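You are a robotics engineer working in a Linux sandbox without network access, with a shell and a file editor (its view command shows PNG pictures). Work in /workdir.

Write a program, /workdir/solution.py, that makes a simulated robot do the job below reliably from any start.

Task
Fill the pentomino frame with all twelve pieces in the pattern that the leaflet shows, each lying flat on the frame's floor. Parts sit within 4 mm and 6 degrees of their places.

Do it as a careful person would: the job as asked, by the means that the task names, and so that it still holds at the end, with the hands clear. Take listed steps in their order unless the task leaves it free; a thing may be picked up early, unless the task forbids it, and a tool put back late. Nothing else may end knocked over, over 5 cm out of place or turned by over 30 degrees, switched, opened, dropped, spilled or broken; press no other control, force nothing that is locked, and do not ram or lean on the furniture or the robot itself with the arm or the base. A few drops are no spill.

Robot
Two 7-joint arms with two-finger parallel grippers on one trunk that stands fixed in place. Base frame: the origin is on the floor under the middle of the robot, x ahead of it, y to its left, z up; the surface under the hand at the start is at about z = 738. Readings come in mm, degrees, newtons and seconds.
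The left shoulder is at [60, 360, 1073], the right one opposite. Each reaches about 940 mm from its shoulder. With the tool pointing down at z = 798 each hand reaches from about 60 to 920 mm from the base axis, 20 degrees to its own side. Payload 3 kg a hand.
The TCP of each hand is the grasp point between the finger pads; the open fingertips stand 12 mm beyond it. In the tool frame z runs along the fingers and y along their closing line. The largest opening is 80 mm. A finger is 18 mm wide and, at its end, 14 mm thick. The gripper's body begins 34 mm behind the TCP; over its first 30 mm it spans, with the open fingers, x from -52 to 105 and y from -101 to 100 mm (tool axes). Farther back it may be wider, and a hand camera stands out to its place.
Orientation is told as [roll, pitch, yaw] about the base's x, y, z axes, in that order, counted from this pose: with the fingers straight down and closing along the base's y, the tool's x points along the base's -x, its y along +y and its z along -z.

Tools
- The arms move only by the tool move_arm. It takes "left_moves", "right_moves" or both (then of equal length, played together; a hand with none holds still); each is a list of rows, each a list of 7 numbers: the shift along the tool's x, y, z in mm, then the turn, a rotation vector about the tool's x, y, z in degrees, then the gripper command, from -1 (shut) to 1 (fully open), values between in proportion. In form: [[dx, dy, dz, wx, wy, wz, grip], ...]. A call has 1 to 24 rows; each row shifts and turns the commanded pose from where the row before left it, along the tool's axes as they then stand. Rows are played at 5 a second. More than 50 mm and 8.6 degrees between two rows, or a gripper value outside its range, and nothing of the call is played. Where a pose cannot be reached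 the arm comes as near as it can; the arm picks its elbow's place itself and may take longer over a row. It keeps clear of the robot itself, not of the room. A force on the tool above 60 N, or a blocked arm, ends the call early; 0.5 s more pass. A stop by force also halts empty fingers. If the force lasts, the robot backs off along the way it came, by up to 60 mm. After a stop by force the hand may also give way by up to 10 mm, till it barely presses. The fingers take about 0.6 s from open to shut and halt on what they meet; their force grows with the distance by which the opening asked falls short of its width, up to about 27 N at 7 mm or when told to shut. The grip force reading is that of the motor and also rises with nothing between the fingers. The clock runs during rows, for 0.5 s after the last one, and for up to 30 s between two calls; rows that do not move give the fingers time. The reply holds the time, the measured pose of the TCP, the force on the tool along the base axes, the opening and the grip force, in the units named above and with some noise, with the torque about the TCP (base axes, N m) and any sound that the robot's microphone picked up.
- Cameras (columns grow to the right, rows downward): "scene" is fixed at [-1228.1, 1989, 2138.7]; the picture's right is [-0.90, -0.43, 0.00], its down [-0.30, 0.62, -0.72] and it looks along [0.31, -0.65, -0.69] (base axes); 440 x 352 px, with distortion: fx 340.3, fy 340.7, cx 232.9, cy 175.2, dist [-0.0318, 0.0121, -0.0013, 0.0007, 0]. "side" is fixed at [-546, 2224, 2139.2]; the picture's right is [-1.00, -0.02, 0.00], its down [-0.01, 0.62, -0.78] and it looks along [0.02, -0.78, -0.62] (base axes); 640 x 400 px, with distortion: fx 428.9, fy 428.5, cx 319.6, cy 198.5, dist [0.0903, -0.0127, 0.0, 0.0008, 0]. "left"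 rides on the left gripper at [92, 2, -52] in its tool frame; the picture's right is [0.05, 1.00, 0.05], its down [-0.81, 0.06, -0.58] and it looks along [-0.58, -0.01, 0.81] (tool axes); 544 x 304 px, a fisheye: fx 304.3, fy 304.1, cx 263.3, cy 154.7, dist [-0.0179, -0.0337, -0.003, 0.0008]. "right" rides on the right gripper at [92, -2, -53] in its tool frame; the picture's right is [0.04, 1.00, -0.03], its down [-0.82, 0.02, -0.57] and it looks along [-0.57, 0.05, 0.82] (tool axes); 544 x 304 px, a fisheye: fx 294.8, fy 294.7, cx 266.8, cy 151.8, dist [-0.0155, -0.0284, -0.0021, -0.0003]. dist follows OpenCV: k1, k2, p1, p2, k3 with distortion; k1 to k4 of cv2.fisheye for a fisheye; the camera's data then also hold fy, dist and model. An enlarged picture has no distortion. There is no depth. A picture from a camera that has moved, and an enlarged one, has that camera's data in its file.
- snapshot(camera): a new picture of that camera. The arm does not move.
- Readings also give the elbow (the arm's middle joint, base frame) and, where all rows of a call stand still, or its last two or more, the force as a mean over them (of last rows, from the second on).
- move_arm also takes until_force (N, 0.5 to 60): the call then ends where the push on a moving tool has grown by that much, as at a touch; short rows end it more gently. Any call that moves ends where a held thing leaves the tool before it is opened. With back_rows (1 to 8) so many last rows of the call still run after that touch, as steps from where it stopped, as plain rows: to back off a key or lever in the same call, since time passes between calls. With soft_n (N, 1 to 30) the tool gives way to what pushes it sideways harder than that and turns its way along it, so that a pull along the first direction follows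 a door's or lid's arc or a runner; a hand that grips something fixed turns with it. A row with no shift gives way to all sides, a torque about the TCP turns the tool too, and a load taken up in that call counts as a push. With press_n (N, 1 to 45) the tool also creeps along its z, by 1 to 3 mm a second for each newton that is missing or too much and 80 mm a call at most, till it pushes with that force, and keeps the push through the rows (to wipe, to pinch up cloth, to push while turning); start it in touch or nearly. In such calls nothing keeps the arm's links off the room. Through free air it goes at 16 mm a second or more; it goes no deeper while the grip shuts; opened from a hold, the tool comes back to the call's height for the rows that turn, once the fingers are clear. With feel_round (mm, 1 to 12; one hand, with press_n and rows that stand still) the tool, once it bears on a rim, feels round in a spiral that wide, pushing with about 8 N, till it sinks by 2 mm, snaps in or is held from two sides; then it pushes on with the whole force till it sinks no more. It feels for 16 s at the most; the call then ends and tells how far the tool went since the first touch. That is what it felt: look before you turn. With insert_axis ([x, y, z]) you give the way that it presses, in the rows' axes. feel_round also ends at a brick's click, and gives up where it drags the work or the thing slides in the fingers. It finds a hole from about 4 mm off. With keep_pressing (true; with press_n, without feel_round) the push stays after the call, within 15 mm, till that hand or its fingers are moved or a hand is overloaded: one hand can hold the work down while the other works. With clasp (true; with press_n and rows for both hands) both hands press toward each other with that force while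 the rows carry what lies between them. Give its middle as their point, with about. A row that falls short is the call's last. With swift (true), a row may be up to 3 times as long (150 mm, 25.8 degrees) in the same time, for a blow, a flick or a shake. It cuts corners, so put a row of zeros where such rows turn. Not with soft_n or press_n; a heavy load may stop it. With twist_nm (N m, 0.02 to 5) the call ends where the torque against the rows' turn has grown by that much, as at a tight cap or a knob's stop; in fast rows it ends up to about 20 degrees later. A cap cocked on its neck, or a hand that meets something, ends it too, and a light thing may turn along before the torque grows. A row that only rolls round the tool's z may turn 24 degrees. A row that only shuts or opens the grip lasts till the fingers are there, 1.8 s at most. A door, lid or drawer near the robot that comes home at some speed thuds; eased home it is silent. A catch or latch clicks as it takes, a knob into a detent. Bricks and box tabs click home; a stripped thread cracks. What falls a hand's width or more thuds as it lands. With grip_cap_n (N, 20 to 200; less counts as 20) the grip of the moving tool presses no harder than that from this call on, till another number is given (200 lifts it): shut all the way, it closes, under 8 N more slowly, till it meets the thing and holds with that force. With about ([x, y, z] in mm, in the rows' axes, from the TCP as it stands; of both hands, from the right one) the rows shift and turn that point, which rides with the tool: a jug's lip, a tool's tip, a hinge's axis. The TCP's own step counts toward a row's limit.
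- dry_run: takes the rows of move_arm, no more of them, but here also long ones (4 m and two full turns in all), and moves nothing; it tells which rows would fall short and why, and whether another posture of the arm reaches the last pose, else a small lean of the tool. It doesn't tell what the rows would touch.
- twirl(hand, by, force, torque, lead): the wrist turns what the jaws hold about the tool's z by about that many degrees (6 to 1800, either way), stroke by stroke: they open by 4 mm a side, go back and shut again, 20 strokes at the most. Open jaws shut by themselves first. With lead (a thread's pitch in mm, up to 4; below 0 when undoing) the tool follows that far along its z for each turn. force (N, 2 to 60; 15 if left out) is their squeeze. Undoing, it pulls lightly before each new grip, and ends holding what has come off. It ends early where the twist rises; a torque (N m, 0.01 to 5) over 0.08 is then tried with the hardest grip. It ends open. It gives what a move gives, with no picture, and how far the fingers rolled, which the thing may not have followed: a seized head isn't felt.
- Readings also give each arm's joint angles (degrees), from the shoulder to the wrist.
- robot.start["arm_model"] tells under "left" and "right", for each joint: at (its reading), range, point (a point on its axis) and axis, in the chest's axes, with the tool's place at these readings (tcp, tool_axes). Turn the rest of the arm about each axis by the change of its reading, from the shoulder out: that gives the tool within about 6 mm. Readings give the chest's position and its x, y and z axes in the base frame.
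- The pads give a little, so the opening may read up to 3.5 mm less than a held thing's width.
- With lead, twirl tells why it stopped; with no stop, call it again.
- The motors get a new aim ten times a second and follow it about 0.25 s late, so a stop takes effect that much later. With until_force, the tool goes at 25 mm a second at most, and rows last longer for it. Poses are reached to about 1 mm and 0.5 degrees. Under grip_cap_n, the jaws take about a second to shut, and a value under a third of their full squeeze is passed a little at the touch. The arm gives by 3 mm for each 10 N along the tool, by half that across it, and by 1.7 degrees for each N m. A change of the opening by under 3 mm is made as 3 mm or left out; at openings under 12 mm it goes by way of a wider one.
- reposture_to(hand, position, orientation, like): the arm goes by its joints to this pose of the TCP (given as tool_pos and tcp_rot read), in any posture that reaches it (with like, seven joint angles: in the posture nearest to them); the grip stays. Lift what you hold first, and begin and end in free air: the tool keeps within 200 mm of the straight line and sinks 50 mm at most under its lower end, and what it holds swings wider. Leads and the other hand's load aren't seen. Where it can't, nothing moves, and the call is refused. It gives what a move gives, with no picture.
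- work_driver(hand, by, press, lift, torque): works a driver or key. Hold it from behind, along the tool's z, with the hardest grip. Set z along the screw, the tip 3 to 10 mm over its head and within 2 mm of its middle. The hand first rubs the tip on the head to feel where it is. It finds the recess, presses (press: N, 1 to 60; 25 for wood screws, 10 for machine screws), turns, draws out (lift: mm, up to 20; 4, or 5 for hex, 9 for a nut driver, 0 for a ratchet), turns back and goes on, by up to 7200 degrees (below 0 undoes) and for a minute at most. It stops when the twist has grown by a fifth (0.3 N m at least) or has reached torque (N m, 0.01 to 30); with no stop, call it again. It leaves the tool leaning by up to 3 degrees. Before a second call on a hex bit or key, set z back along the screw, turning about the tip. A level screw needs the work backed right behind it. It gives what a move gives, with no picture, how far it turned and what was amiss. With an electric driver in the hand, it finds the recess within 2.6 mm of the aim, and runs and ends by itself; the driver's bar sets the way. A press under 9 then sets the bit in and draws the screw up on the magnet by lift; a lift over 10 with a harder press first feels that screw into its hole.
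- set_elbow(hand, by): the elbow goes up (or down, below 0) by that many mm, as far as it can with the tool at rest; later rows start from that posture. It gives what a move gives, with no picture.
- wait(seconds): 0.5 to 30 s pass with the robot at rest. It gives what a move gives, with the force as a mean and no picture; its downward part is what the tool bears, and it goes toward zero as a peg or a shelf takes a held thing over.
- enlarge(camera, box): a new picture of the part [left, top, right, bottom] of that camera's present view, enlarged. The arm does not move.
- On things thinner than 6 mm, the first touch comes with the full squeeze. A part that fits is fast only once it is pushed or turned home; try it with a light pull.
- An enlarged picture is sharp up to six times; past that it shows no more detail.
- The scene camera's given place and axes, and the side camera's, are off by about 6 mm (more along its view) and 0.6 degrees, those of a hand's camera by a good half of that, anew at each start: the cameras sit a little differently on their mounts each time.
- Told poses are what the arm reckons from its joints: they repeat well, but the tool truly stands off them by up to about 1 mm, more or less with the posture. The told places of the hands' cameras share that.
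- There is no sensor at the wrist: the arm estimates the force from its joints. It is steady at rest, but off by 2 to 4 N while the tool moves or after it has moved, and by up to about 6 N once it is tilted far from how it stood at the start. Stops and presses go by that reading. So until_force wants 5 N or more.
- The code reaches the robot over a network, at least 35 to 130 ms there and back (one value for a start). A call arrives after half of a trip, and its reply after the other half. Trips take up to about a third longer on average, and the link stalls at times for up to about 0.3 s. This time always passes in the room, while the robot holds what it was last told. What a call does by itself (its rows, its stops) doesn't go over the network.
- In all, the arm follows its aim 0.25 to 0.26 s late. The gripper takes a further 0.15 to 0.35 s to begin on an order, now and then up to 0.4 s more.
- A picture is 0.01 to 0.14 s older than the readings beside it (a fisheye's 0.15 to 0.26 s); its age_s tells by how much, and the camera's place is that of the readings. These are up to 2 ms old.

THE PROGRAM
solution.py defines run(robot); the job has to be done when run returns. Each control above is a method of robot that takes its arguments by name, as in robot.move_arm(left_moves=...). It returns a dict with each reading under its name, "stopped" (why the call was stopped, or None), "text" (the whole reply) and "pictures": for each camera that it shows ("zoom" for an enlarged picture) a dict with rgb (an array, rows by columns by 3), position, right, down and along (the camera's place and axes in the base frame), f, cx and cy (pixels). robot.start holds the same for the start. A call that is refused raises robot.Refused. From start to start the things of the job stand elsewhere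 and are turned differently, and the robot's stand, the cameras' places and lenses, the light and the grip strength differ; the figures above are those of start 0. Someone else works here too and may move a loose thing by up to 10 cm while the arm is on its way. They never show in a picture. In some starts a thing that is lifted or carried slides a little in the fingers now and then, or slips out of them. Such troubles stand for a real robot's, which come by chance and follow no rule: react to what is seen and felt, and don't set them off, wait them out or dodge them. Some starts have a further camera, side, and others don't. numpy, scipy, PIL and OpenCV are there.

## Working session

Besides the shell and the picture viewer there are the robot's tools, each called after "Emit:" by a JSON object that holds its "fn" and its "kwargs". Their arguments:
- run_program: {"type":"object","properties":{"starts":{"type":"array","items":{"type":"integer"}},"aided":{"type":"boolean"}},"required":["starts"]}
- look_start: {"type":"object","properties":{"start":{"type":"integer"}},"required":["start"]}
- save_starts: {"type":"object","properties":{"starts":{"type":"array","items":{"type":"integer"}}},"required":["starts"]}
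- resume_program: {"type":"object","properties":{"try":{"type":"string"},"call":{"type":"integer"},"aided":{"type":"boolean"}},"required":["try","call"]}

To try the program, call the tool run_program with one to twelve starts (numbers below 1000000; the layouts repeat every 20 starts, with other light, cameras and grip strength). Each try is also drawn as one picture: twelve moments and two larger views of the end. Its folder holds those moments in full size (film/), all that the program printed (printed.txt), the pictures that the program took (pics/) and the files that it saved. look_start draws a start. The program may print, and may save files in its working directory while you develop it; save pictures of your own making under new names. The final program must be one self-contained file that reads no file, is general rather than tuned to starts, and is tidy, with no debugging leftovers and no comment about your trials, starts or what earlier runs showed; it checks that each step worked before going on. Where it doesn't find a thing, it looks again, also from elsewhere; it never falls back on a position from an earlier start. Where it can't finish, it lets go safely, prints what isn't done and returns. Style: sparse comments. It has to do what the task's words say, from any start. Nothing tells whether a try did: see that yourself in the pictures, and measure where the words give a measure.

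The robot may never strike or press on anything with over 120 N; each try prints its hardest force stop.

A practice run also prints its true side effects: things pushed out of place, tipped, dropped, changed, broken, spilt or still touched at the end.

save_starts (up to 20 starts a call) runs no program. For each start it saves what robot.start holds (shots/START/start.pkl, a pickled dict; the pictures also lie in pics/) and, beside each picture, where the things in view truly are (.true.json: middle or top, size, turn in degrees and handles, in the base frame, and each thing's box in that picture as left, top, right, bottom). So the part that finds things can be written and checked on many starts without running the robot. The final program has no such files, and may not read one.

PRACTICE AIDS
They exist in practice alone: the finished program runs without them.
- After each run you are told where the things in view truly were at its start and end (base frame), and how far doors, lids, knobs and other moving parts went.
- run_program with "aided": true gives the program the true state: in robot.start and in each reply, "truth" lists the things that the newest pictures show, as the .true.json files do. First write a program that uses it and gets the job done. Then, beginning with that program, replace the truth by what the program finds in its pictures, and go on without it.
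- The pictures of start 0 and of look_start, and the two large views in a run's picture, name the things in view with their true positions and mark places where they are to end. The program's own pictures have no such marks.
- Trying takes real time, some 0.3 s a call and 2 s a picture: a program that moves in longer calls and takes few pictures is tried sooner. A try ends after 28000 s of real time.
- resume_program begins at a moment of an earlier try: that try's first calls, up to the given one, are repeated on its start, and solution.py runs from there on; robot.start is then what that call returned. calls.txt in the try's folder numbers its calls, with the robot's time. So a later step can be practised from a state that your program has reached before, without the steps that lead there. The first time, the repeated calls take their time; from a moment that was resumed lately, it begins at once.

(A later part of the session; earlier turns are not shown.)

Emit:
{"fn": "run_program", "kwargs": {"starts": [2,13,4,12,17,18]}}

```text
start 2: the program ran to its end; ended at 6782 s after 3339 calls; force stops 0; side effects: none; picture: runs/010_start2/film.png
truly, at the start (base frame, mm): blue pentomino middle [748.0, -181.0, 767.0], turned 109.0 degrees; yellow pentomino middle [792.0, -274.0, 767.0], turned 174.0 degrees; green pentomino middle [776.0, 273.0, 767.0], turned -135.0 degrees; red pentomino middle [499.0, -229.0, 754.0], turned 51.0 degrees; cream pentomino middle [607.0, -316.0, 767.0], turned -178.0 degrees; purple pentomino middle [703.0, 162.0, 767.0], turned -163.0 degrees; black pentomino middle [861.0, -41.0, 767.0], turned -168.0 degrees; pink pentomino middle [632.0, -457.0, 763.0], turned -178.0 degrees; orange pentomino middle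 [833.0, 126.0, 767.0], turned 68.0 degrees; teal pentomino middle [796.0, -46.0, 767.0], turned -179.0 degrees; brown pentomino middle [499.0, 42.0, 754.0], turned -148.0 degrees; beige pentomino middle [564.0, 115.0, 767.0], turned 110.0 degrees; pentomino frame middle [632.0, -40.0, 768.0], turned -97.0 degrees; pentomino board middle [703.0, -48.0, 755.0], turned -97.0 degrees
truly, at the end (base frame, mm): blue pentomino middle [613.0, 27.0, 778.0], turned -97.0 degrees; yellow pentomino middle [610.0, -2.0, 778.0], turned -97.0 degrees; green pentomino middle [604.0, -40.0, 778.0], turned 81.0 degrees; red pentomino middle [596.0, -79.0, 778.0], turned -104.0 degrees; cream pentomino middle [607.0, -316.0, 767.0], turned -178.0 degrees; purple pentomino middle [610.0, -102.0, 778.0], turned -105.0 degrees; black pentomino middle [599.0, 152.0, 767.0], turned -37.0 degrees; pink pentomino middle [644.0, -27.0, 778.0], turned -98.0 degrees; orange pentomino middle [658.0, 1.0, 778.0], turned -97.0 degrees; teal pentomino middle [658.0, -67.0, 778.0], turned -97.0 degrees; brown pentomino middle [677.0, 12.0, 778.0], turned -97.0 degrees; beige pentomino middle [657.0, -107.0, 778.0], turned -104.0 degrees; orange t-shirt middle [737.0, 486.0, 788.0], its own corners (two of the hem, then the upper outer ends) [[673.0, 473.0, 750.0], [732.0, 504.0, 749.0], [835.0, 470.0, 749.0], [749.0, 438.0, 749.0]], the middle of its top edge [778.0, 467.0, 788.0], 16% lying open
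Not done: pieces N, U, X, F, T, Z, P, V, W, I, Y are not in their places.

start 13: the program ran to its end; ended at 606 s after 444 calls; force stops 0; side effects: none; picture: runs/010_start13/film.png
truly, at the start (base frame, mm): blue pentomino middle [702.0, 441.0, 767.0], turned 76.0 degrees; yellow pentomino middle [683.0, 248.0, 767.0], turned 106.0 degrees; green pentomino middle [578.0, -151.0, 767.0], turned -92.0 degrees; red pentomino middle [766.0, 239.0, 767.0], turned 18.0 degrees; cream pentomino middle [551.0, -298.0, 767.0], turned 113.0 degrees; purple pentomino middle [703.0, -121.0, 767.0], turned -124.0 degrees; black pentomino middle [827.0, 105.0, 767.0], turned -162.0 degrees; pink pentomino middle [721.0, -270.0, 767.0], turned 1.0 degrees; orange pentomino middle [487.0, 270.0, 761.0], turned -164.0 degrees; teal pentomino middle [828.0, -175.0, 767.0], turned 99.0 degrees; brown pentomino middle [557.0, 407.0, 767.0], turned -17.0 degrees; beige pentomino middle [747.0, 16.0, 767.0], turned -136.0 degrees; pentomino frame middle [619.0, 37.0, 768.0], turned -86.0 degrees; orange t-shirt middle [623.0, 578.0, 793.0], its own corners (two of the hem, then the upper outer ends) [[564.0, 549.0, 750.0], [616.0, 590.0, 749.0], [723.0, 576.0, 749.0], [651.0, 523.0, 749.0]], the middle of its top edge [659.0, 568.0, 805.0], 15% lying open; t-shirt box middle [630.0, 584.0, 776.0], turned -176.0 degrees; pentomino board middle [690.0, 42.0, 755.0], turned -86.0 degrees
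truly, at the end (base frame, mm): blue pentomino middle [586.0, 112.0, 778.0], turned -86.0 degrees; yellow pentomino middle [589.0, 84.0, 778.0], turned 94.0 degrees; green pentomino middle [591.0, 46.0, 778.0], turned -86.0 degrees; red pentomino middle [594.0, 9.0, 778.0], turned -86.0 degrees; cream pentomino middle [586.0, -22.0, 778.0], turned -86.0 degrees; purple pentomino middle [614.0, -10.0, 778.0], turned -86.0 degrees; black pentomino middle [636.0, -46.0, 778.0], turned -86.0 degrees; pink pentomino middle [628.0, 67.0, 778.0], turned -86.0 degrees; orange pentomino middle [636.0, 96.0, 778.0], turned -86.0 degrees; teal pentomino middle [649.0, 31.0, 778.0], turned -86.0 degrees; brown pentomino middle [654.0, 98.0, 778.0], turned -86.0 degrees; beige pentomino middle [661.0, -7.0, 778.0], turned -86.0 degrees; orange t-shirt middle [623.0, 578.0, 793.0], its own corners (two of the hem, then the upper outer ends) [[564.0, 549.0, 750.0], [616.0, 590.0, 749.0], [723.0, 576.0, 749.0], [651.0, 523.0, 749.0]], the middle of its top edge [659.0, 568.0, 805.0], 15% lying open; t-shirt box middle [630.0, 584.0, 776.0], turned -176.0 degrees
All twelve pieces are in place.

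start 4: the program ran to its end; ended at 744 s after 513 calls; force stops 0; side effects: none; picture: runs/010_start4/film.png
truly, at the start (base frame, mm): blue pentomino middle [562.0, 206.0, 745.0], turned -83.0 degrees; yellow pentomino middle [668.0, -372.0, 758.0], turned 162.0 degrees; green pentomino middle [857.0, -35.0, 758.0], turned 37.0 degrees; red pentomino middle [602.0, -439.0, 758.0], turned 164.0 degrees; cream pentomino middle [498.0, -459.0, 754.0], turned 13.0 degrees; purple pentomino middle [750.0, -464.0, 758.0], turned 23.0 degrees; black pentomino middle [781.0, -142.0, 758.0], turned 65.0 degrees; pink pentomino middle [792.0, -394.0, 758.0], turned -132.0 degrees; orange pentomino middle [803.0, 188.0, 758.0], turned 154.0 degrees; teal pentomino middle [781.0, 23.0, 758.0], turned -162.0 degrees; brown pentomino middle [555.0, 66.0, 751.0], turned -136.0 degrees; beige pentomino middle [811.0, -302.0, 758.0], turned -51.0 degrees; pentomino frame middle [644.0, -152.0, 759.0], turned -97.0 degrees; pentomino board middle [714.0, -160.0, 747.0], turned -97.0 degrees; orange t-shirt middle [750.0, 378.0, 784.0], its own corners (two of the hem, then the upper outer ends) [[688.0, 361.0, 742.0], [746.0, 391.0, 741.0], [848.0, 357.0, 741.0], [770.0, 319.0, 741.0]], the middle of its top edge [784.0, 363.0, 797.0], 15% lying open; t-shirt box middle [759.0, 383.0, 767.0], turned 173.0 degrees
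truly, at the end (base frame, mm): blue pentomino middle [626.0, -72.0, 770.0], turned -97.0 degrees; yellow pentomino middle [622.0, -100.0, 770.0], turned 173.0 degrees; green pentomino middle [618.0, -138.0, 770.0], turned -96.0 degrees; red pentomino middle [614.0, -176.0, 770.0], turned -97.0 degrees; cream pentomino middle [601.0, -203.0, 770.0], turned -97.0 degrees; purple pentomino middle [630.0, -197.0, 770.0], turned -97.0 degrees; black pentomino middle [644.0, -237.0, 770.0], turned -97.0 degrees; pink pentomino middle [658.0, -124.0, 770.0], turned -97.0 degrees; orange pentomino middle [671.0, -97.0, 770.0], turned -97.0 degrees; teal pentomino middle [672.0, -165.0, 770.0], turned -97.0 degrees; brown pentomino middle [690.0, -99.0, 770.0], turned -97.0 degrees; beige pentomino middle [676.0, -203.0, 770.0], turned -97.0 degrees; orange t-shirt middle [750.0, 378.0, 784.0], its own corners (two of the hem, then the upper outer ends) [[688.0, 361.0, 742.0], [746.0, 391.0, 741.0], [848.0, 357.0, 741.0], [770.0, 319.0, 741.0]], the middle of its top edge [784.0, 363.0, 797.0], 15% lying open
All twelve pieces are in place.

start 12: the program ran to its end; ended at 835 s after 570 calls; force stops 0; side effects: none; picture: runs/010_start12/film.png
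truly, at the start (base frame, mm): blue pentomino middle [551.0, 57.0, 747.0], turned -163.0 degrees; yellow pentomino middle [880.0, 114.0, 754.0], turned -161.0 degrees; green pentomino middle [852.0, -221.0, 754.0], turned 23.0 degrees; red pentomino middle [649.0, 82.0, 754.0], turned 55.0 degrees; cream pentomino middle [531.0, -339.0, 747.0], turned -103.0 degrees; purple pentomino middle [721.0, 125.0, 754.0], turned 83.0 degrees; black pentomino middle [816.0, -74.0, 754.0], turned -179.0 degrees; pink pentomino middle [727.0, -438.0, 754.0], turned -155.0 degrees; orange pentomino middle [629.0, -322.0, 754.0], turned 178.0 degrees; teal pentomino middle [843.0, -349.0, 754.0], turned 39.0 degrees; brown pentomino middle [548.0, 213.0, 740.0], turned -76.0 degrees; beige pentomino middle [787.0, -187.0, 754.0], turned -170.0 degrees; orange t-shirt middle [739.0, 431.0, 779.0], its own corners (two of the hem, then the upper outer ends) [[677.0, 410.0, 736.0], [734.0, 444.0, 736.0], [838.0, 415.0, 735.0], [755.0, 372.0, 735.0]], the middle of its top edge [772.0, 416.0, 791.0], 15% lying open; t-shirt box middle [747.0, 436.0, 762.0], turned 176.0 degrees; pentomino frame middle [660.0, -104.0, 755.0], turned -94.0 degrees
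truly, at the end (base frame, mm): blue pentomino middle [635.0, -23.0, 765.0], turned -94.0 degrees; yellow pentomino middle [633.0, -52.0, 765.0], turned -4.0 degrees; green pentomino middle [631.0, -91.0, 765.0], turned 86.0 degrees; red pentomino middle [629.0, -130.0, 765.0], turned -94.0 degrees; cream pentomino middle [617.0, -161.0, 765.0], turned -94.0 degrees; purple pentomino middle [647.0, -153.0, 765.0], turned -93.0 degrees; black pentomino middle [664.0, -193.0, 765.0], turned 87.0 degrees; pink pentomino middle [672.0, -75.0, 765.0], turned -94.0 degrees; orange pentomino middle [684.0, -46.0, 765.0], turned -94.0 degrees; teal pentomino middle [689.0, -116.0, 765.0], turned -94.0 degrees; brown pentomino middle [703.0, -47.0, 765.0], turned -94.0 degrees; beige pentomino middle [696.0, -155.0, 765.0], turned -94.0 degrees; orange t-shirt middle [739.0, 431.0, 779.0], its own corners (two of the hem, then the upper outer ends) [[677.0, 410.0, 736.0], [734.0, 444.0, 736.0], [838.0, 415.0, 735.0], [755.0, 372.0, 735.0]], the middle of its top edge [772.0, 416.0, 791.0], 15% lying open
All twelve pieces are in place.

start 17: the program ran to its end; ended at 1148 s after 714 calls; force stops 0; side effects: none; picture: runs/010_start17/film.png
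truly, at the start (base frame, mm): blue pentomino middle [580.0, 199.0, 761.0], turned -41.0 degrees; yellow pentomino middle [682.0, -285.0, 766.0], turned -110.0 degrees; green pentomino middle [858.0, 82.0, 766.0], turned -103.0 degrees; red pentomino middle [544.0, -272.0, 766.0], turned -123.0 degrees; cream pentomino middle [482.0, -351.0, 761.0], turned 140.0 degrees; purple pentomino middle [770.0, 141.0, 766.0], turned 144.0 degrees; black pentomino middle [815.0, -19.0, 766.0], turned 163.0 degrees; pink pentomino middle [619.0, -476.0, 761.0], turned -43.0 degrees; orange pentomino middle [643.0, 267.0, 766.0], turned 45.0 degrees; teal pentomino middle [777.0, -237.0, 766.0], turned 24.0 degrees; brown pentomino middle [736.0, 269.0, 766.0], turned -38.0 degrees; beige pentomino middle [807.0, -146.0, 766.0], turned 52.0 degrees; pentomino frame middle [645.0, -64.0, 767.0], turned -101.0 degrees; pentomino board middle [714.0, -77.0, 754.0], turned -101.0 degrees
truly, at the end (base frame, mm): blue pentomino middle [631.0, 15.0, 777.0], turned -101.0 degrees; yellow pentomino middle [626.0, -12.0, 777.0], turned -11.0 degrees; green pentomino middle [619.0, -49.0, 777.0], turned -101.0 degrees; red pentomino middle [612.0, -86.0, 777.0], turned -101.0 degrees; cream pentomino middle [482.0, -350.0, 761.0], turned 140.0 degrees; purple pentomino middle [627.0, -108.0, 777.0], turned -100.0 degrees; black pentomino middle [637.0, -148.0, 777.0], turned -101.0 degrees; pink pentomino middle [660.0, -38.0, 777.0], turned -101.0 degrees; orange pentomino middle [675.0, -12.0, 777.0], turned -101.0 degrees; teal pentomino middle [671.0, -78.0, 777.0], turned -101.0 degrees; brown pentomino middle [693.0, -16.0, 777.0], turned -101.0 degrees; beige pentomino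 middle [674.0, -117.0, 777.0], turned -100.0 degrees
Not done: pieces Y are not in their places.

start 18: the program ran to its end; ended at 650 s after 469 calls; force stops 0; side effects: none; picture: runs/010_start18/film.png
truly, at the start (base frame, mm): blue pentomino middle [439.0, 216.0, 744.0], turned 99.0 degrees; yellow pentomino middle [792.0, -233.0, 757.0], turned -114.0 degrees; green pentomino middle [659.0, -212.0, 757.0], turned 122.0 degrees; red pentomino middle [558.0, -316.0, 757.0], turned 30.0 degrees; cream pentomino middle [714.0, 240.0, 757.0], turned 82.0 degrees; purple pentomino middle [596.0, 127.0, 757.0], turned -20.0 degrees; black pentomino middle [742.0, 33.0, 757.0], turned 146.0 degrees; pink pentomino middle [731.0, -435.0, 755.0], turned -161.0 degrees; orange pentomino middle [567.0, -230.0, 757.0], turned -64.0 degrees; teal pentomino middle [757.0, 143.0, 757.0], turned -151.0 degrees; brown pentomino middle [721.0, 360.0, 757.0], turned 51.0 degrees; beige pentomino middle [743.0, -57.0, 757.0], turned -39.0 degrees; pentomino frame middle [581.0, -41.0, 758.0], turned -86.0 degrees; orange t-shirt middle [584.0, 499.0, 783.0], its own corners (two of the hem, then the upper outer ends) [[525.0, 471.0, 740.0], [577.0, 511.0, 740.0], [684.0, 497.0, 740.0], [613.0, 445.0, 740.0]], the middle of its top edge [624.0, 490.0, 792.0], 15% lying open; pentomino board middle [651.0, -36.0, 746.0], turned -86.0 degrees; t-shirt box middle [591.0, 506.0, 763.0], turned -176.0 degrees
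truly, at the end (base frame, mm): blue pentomino middle [547.0, 32.0, 769.0], turned -86.0 degrees; yellow pentomino middle [549.0, 5.0, 769.0], turned 94.0 degrees; green pentomino middle [551.0, -32.0, 769.0], turned -86.0 degrees; red pentomino middle [555.0, -71.0, 769.0], turned -86.0 degrees; cream pentomino middle [548.0, -100.0, 769.0], turned -86.0 degrees; purple pentomino middle [576.0, -89.0, 769.0], turned -86.0 degrees; black pentomino middle [596.0, -125.0, 769.0], turned 94.0 degrees; pink pentomino middle [588.0, -11.0, 769.0], turned -87.0 degrees; orange pentomino middle [596.0, 17.0, 769.0], turned -86.0 degrees; teal pentomino middle [610.0, -49.0, 769.0], turned -85.0 degrees; brown pentomino middle [615.0, 18.0, 769.0], turned -86.0 degrees; beige pentomino middle [622.0, -86.0, 769.0], turned -86.0 degrees; orange t-shirt middle [584.0, 499.0, 783.0], its own corners (two of the hem, then the upper outer ends) [[525.0, 471.0, 740.0], [577.0, 511.0, 740.0], [684.0, 497.0, 740.0], [613.0, 445.0, 740.0]], the middle of its top edge [627.0, 490.0, 792.0], 15% lying open; t-shirt box middle [591.0, 506.0, 763.0], turned -176.0 degrees
All twelve pieces are in place.
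```

```bash
cd /workdir && ls && ls runs && wc -l src/*.py
```

```text
build.py
dev
pics
runs
shots
solution.py
src
start0
002_start0
002_start1
003_start112
003_start2
003_start23
003_start47
005_start0
006_start0
007_start101
007_start202
007_start304
007_start407
007_start512
007_start614
007_start717
007_start819
008_start0
009_start0
009_start13
009_start2
010_start12
010_start13
010_start17
010_start18
010_start2
010_start4
   76 src/a_geom.py
  126 src/b_model.py
  132 src/c_vision.py
  105 src/d_find.py
  104 src/e_leaflet.py
  164 src/f_pieces.py
  221 src/g_arm.py
  107 src/h_grasp.py
  303 src/i_scene.py
  142 src/j_plan.py
  301 src/k_job.py
   44 src/z_dev.py
 1825 total
```

```bash
cd /workdir && cat src/k_job.py
```

```text
TOUCH = 6.0
NUDGES = ((0, 0, 0), (0.5, 0.5, 0), (-0.5, -0.5, 0), (0.9, -0.9, 0), (-0.9, 0.9, 0))
TRIES = 8


class Job(Planner):
    """Moves the pieces."""

    def pick(self, arm, piece, grasp):
        tool = piece.place @ grasp.on_piece
        arm.opening, _ = self.opening_for(tool, grasp, self.solids(piece))
        self.travel(arm, tool @ pose(None, [0, 0, -22]), rest=2)
        if abs(arm.width - arm.opening) > 2:
            arm.set_fingers(arm.opening)
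        view = self.view(arm, apply(piece.place, 1.3 * piece.body.corners))
        fit = fit_edges([view], piece.body, piece.place, CLOSE[1:], (2, 2, 2, 0.5, 0.5, 2), self.occluders(piece))
        trace("above", fit.support, fit.count, offset(inverse(piece.place) @ fit.place))  #DEV
        if fit.support < 0.5 or not alike(fit.place, piece.place, 4, 6):
            raise Setback("it is not under the fingers")
        self.failed_picks.append(tool)
        arm.go(tool, step=5, until_force=10)
        arm.set_fingers(0)
        trace("pick", piece.name, arm.hand, arm.width - grasp.width, "w", grasp.width, "lean", lean_of(tool))  #DEV
        if not -4 < arm.width - grasp.width < 1.5:
            raise Setback("the fingers did not close on it")
        in_hand = inverse(grasp.on_piece)
        in_hand[[0, 2], 3] = (inverse(arm.tool) @ piece.place)[[0, 2], 3]
        self.held, piece.place = Hold(arm, piece, in_hand), None
        arm.go(shifted(arm.aim, 25 * UP), step=13, rest=1)
        self.measure_held()
        self.failed_picks.pop()

    def measure_held(self):
        """Measures how the piece sits in the fingers, in which it may have slid or swung."""
        hold = self.held
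        if abs(hold.arm.width - hold.width) > 4:
            hold.slack = 35.0
            raise Setback("it slipped in the fingers")
        body = hold.piece.body
        view = self.view(hold.arm, apply(hold.place(), 1.35 * body.corners))

        def fitted(slide, swing):
            freedom = np.r_[5, 5, 5, np.clip(np.abs(hold.in_hand[1, :3]).round() * swing, 0.3, None)]
            return fit_edges([view], body, view.tool @ slide @ hold.in_hand, (3, 2, 1.2, 0.7, 0.5), freedom,
                             self.occluders())

        fit, swung = fitted(np.eye(4), 0), fitted(np.eye(4), 10)
        if swung.support > fit.support + 0.02 or not alike(fit.place, swung.place, 2, 1):
            fit = swung
        if fit.support < SURE:
            slides = [pose(None, [x, 0, z + 8]) @ pose(turn([0, swing, 0])) @ pose(None, [0, 0, -8])
                      for x in (0, -6, 6) for z in (0, 4, -5) for swing in (0, -10, 10, -22, 22, -40, 40)]
            best = max((fitted(slide, 10) for slide in slides), key=lambda f: f.support)
            fit = best if best.support > fit.support + 0.1 else fit
        trace("held", fit.support, fit.count, offset(inverse(view.tool) @ fit.place @ inverse(hold.in_hand)), "swing", offset(inverse(view.tool) @ swung.place @ inverse(hold.in_hand))[4])  #DEV
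        if fit.support < 0.5:
            hold.slack = 35.0
            raise Setback("it is not seen in the fingers")
        hold.in_hand, hold.slack = inverse(view.tool) @ fit.place, 0.0

    def let_go(self, arm, extra):
        arm.set_fingers(arm.width + extra)
        if self.held:
            self.held.piece.place, self.held = self.held.place(), None
        arm.move(arm.aim @ pose(None, [0, 0, -22]), step=12)

    def lay_down(self):
        hold, taken = self.held, []
        for place in self.resting_places(hold):
            if any(alike(place, other, 70, 181) for other in taken):
                continue
            trace("lay", told(self, hold.piece, place), "lean", lean_of(hold.tool_for(place)))  #DEV
            self.travel(hold.arm, hold.tool_for(place, 25 + hold.slack), step=35)
            hold.arm.move(hold.tool_for(place, -0.5), step=4, until_force=8)
            if hold.slack or hold.place()[2, 3] < place[2, 3] + 8:
                return self.let_go(hold.arm, 10)
            self.stale = True
            taken.append(place)
            self.measure_held()
        raise Setback("there is no room to lay it down")

    def lower(self, place, height):
        """Lowers the held piece gently to a height over a place. False if it meets something."""
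        hold = self.held
        hold.arm.move(hold.tool_for(place, height), step=3, until_force=TOUCH)
        trace("lower", height, offset(inverse(shifted(place, height * UP)) @ hold.place())[[0, 1, 2, 5]])  #DEV
        return hold.place()[2, 3] < place[2, 3] + height + 1.0

    def line_up(self, entry, neighbours):
        """Brings the held piece just above its gap. Returns the aim at which it lines up best."""
        hold, aim = self.held, entry
        room = side_gaps(hold.piece, entry, neighbours).min()
        for attempt in range(8):
            # The arm ignores very small steps, so each correction is a fresh approach from above.
            hold.arm.go(hold.tool_for(aim, self.size + 6.5), hold.tool_for(aim, self.size + 1.5), step=3)
            now = levelled(hold.place(), entry[2, 3])
            if side_gaps(hold.piece, now, neighbours).min() > 0.9 or alike(now, entry, 0.25, 0.25):
                break
            if abs(side_gaps(hold.piece, now, neighbours).min() - room) < 0.15 + 0.03 * attempt:
                break
            off = inverse(now) @ entry
            aim = aim @ pose(yawed(0.7 * yaw_of(off)), 0.6 * off[:3, 3])
        trace("lineup", attempt, "room", room, "gap", side_gaps(hold.piece, now, neighbours).min(), offset(inverse(entry) @ now)[[0, 1, 5]], "depth", hold.depth())  #DEV
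        return aim

    def frame_under_hand(self):
        """The frame's pose as the camera sees it beside the held piece, so that both share its errors."""
        view = self.view(self.held.arm)
        view.carried = [(self.held.place(), self.held.piece.body.boxes + [[-1.5], [1.5]])]
        fit = fit_edges([view], self.assembly(), self.frame, (2.5, 1.5, 1, 0.7, 0.5), (0.7, 0.7, 0.3, 0.03, 0.03, 0.2))
        trace("hover", fit.support, fit.count, offset(inverse(self.frame @ self.held.piece.home) @ fit.place @ self.held.piece.home))  #DEV
        if fit.support < 0.5:
            raise Setback("the frame does not look as it did")
        return fit.place

    def turn_for_frame(self):
        """Of the ways round in which the held piece fits its home, takes the easiest for the arm."""
        hold = self.held

        def ease(twin):
            tool = self.frame @ hold.piece.home @ twin @ inverse(hold.in_hand)
            return lean_of(tool) < 45, min(hold.arm.spare(tool)[:2])

        hold.in_hand = hold.in_hand @ inverse(max(hold.piece.symmetries, key=ease))

    def insert(self):
        """Puts the held piece in its place.

        The pieces stand higher than the wall. So it first goes down beside its neighbours,
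        then slides over the wall against them, and only then goes down past the wall.
        """
        hold = self.held
        arm, piece = hold.arm, hold.piece
        self.turn_for_frame()
        seated = [(p.seat, p.body.boxes) for p in self.pieces if p.seat is not None]
        entry = roomiest(piece, seated)
        off_wall, aside = self.leeway(piece)
        wall = (WALL_TOP - FLOOR) * self.size
        trace("entry", offset(inverse(piece.home) @ entry)[[0, 1, 5]], off_wall[:2], aside[:2], "yaw", lean_and_yaw(hold.tool_for(self.frame))[1] - self.ahead())  #DEV
        for attempt, nudge in enumerate(NUDGES):
            self.travel(arm, hold.tool_for(self.frame @ entry, self.size + 9), step=35, rest=2)
            self.measure_held()
            if lean_of(hold.tool_for(self.frame)) > 6 or not 2.5 < hold.depth() < wall - 1.5:
                return self.lay_down()
            frame = self.frame_under_hand()
            aim = self.line_up(frame @ shifted(entry, nudge), [(frame @ seat, boxes) for seat, boxes in seated])
            past_wall = frame @ shifted(piece.home, np.where(off_wall, off_wall * min(0.4 + 0.4 * attempt, 1), 1.2 * aside))
            seat = frame @ shifted(piece.home, aside * np.where(aside * off_wall < 0, 0.7, 1.2))
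            fingers = apply(hold.tool_for(seat), np.vstack([finger_points(hold.width + e) for e in (0, 8)]))
            lowest = 0.4 if clearance(fingers, self.seated_solids()) > 1 else hold.depth() + 0.6
            if not self.lower(aim, wall + 3):
                continue
            arm.move(hold.tool_for(past_wall, wall + 1.5), step=3, until_force=12)
            if self.lower(past_wall, max(lowest + 1, 5)):
                break
        else:
            raise Setback("it did not go in")
        arm.move(hold.tool_for(seat, lowest), step=3, rest=1, until_force=10)
        self.measure_held()
        trace("home", offset(inverse(frame @ piece.home) @ hold.place()))  #DEV
        if not alike(hold.place(), shifted(seat, lowest * UP), 3, 5):
            raise Setback("it caught on an edge")
        self.let_go(arm, 6)
        piece.place = self.frame @ levelled(inverse(frame) @ piece.place, piece.home[2, 3])
        self.press_home(arm, piece, lean_and_yaw(arm.tool)[1])

    def touch(self, arm, tool):
        """Sets the shut fingertips down at a pose. Returns how far above it they met something."""
        if not alike(arm.aim, shifted(tool, 25 * UP), 30, 10):
            self.travel(arm, shifted(tool, 25 * UP))
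        arm.set_fingers(0)
        arm.move(shifted(tool, 14 * UP), step=5, until_force=10)
        arm.move(shifted(tool, -4 * UP), step=3, until_force=TOUCH)
        trace("touch", arm.tool[2, 3] - tool[2, 3])  #DEV
        return arm.tool[2, 3] - tool[2, 3]

    def press_home(self, arm, piece, yaw):
        """Feels whether a piece lies on the frame's floor, rubs it down if not, and looks at it."""
        tool = fingertips_at(piece.top_faces(self.frame @ piece.home)[0], tool_rotation(yaw))
        height = self.touch(arm, tool)
        if height > 1.8:
            pressed = shifted(arm.tool, -1.5 * UP)
            arm.move(pressed, *[shifted(pressed, 2 * self.frame[:3, :2] @ side) for side in SIDES], pressed, step=2)
            arm.move(shifted(pressed, 16 * UP), step=8)
            height = self.touch(arm, tool)
        arm.move(shifted(arm.tool, 20 * UP), step=12)
        if height > 1.8:
            raise Setback("it does not lie on the frame's floor")
        piece.seat = levelled(self.seat_of(piece), piece.home[2, 3])
        piece.place = self.frame @ piece.seat
        self.inspect(arm)

    def push(self, piece, arm, tool, shift):
        arm.opening = 0.0
        self.travel(arm, shifted(tool, 25 * UP), rest=1)
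        arm.set_fingers(0)
        self.failed_picks.append(tool)
        trace("push", piece.name, arm.hand, tool[:3, 3], shift, "lean", lean_of(tool))  #DEV
        arm.go(tool, step=5, until_force=8)
        arm.move(shifted(tool, shift), step=5, until_force=10)
        piece.place = shifted(piece.place, (arm.tool[:3, 3] - tool[:3, 3]) * [0.8, 0.8, 0])
        clear = shifted(arm.aim, -4 * unit(shift))
        arm.move(clear, shifted(clear, 25 * UP), step=12)

    def plan(self, piece, homeward):
        """The arm, the grasp or None, and whether that grasp takes the piece into the frame."""
        direct = homeward and self.direct_plan(piece, piece.place)
        return (*direct, True) if direct else (*self.stopover_plan(piece, piece.place)[1:], False)

    def advance(self, piece, homeward):
        """Takes a piece one step on: into the frame if wanted and possible, else to a better place."""
        arm, grasp, _ = self.plan(piece, homeward)
        yaw = lean_and_yaw(piece.place @ grasp.on_piece)[1] if grasp else self.ahead()
        if not self.look_closely(arm, piece, yaw + 50 * (piece.tries % 3 == 2)):
            raise Setback("it is not where it was seen")
        arm, grasp, direct = self.plan(piece, homeward)
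        off = inverse(piece.home) @ self.seat_of(piece)
        if np.linalg.norm(off[:2, 3]) < 3.3 and alike(off, np.eye(4), 12, 15) and (not grasp or piece.tries % 2):
            self.press_home(self.nearer_first(piece.place[:3, 3])[0], piece, self.ahead())
        elif grasp:
            self.pick(arm, piece, grasp)
            self.insert() if direct else self.lay_down()
        elif plan := self.push_plan(piece):
            self.push(piece, *plan)
        else:
            raise Setback("it cannot be gripped where it lies")

    def free_hands(self):
        """After a setback, puts down whatever is still in the fingers."""
        for arm in self.arms:
            if arm.opening > 0:
                continue
            for _ in range(3):
                arm.move(rest=2)
                if self.held is None or arm.width < 8:
                    break
                try:
                    self.lay_down()
                except Setback as setback:
                    print(f"Laying a piece down failed: {setback}")
            if arm.opening == 0 and arm.width >= 8:
                if self.held:
                    arm.move(shifted(arm.aim, -150 * UP), step=5, until_force=8)
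                self.let_go(arm, 10)
            elif self.held and self.held.arm is arm:
                self.held = None

    def in_the_way(self, piece):
        """Loose pieces that lie over a piece's home."""
        space = apply(self.frame @ piece.home, np.vstack([piece.body.corners + k * self.size * UP for k in (0, 1)]))
        return [other for other in self.pieces if other is not piece and other.seat is None
                and other.place is not None and not alike(self.seat_of(other), other.home, 3.3, 4)
                and clearance(space, [(other.place, other.body.boxes)]) < 8]

    def work_on(self, piece):
        if self.stale or piece.place is None:
            self.inspect(self.nearer_first(self.frame[:3, 3])[0])
            self.survey()
        if piece.place is None:
            piece.tries += 3
            raise Setback("it was not found")
        blocking = self.in_the_way(piece)
        self.advance(blocking[0] if blocking else piece, not blocking)

    def fill(self):
        for limit in (TRIES, 2 * TRIES):
            while waiting := [p for p in self.pieces if p.seat is None and p.tries < limit]:
                try:
                    self.work_on(waiting[0])
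                except Setback as setback:
                    print(f"Piece {waiting[0].name}: {setback}")
                    self.stale = True
                    self.free_hands()
                waiting[0].tries += 1
            for arm in self.arms:
                arm.out_of_reach.clear()

    def prepare(self):
        for _ in range(3):
            try:
                self.search_frame()
                self.measure_frame()
                self.read_leaflet()
                return
            except Setback as setback:
                print(f"Getting ready failed: {setback}")


def run(robot):
    job = Job(robot)
    try:
        job.prepare()
        job.fill()
    except robot.Refused as refusal:
        print(f"The robot refused a call: {refusal}")
        job.free_hands()
    for arm in job.arms:
        job.park(arm)
    left = [piece.name for piece in job.pieces if piece.seat is None] if job.pieces else list(SHAPES)
    print(f"Not done: pieces {', '.join(left)} are not in their places." if left else "All twelve pieces are in place.")
```

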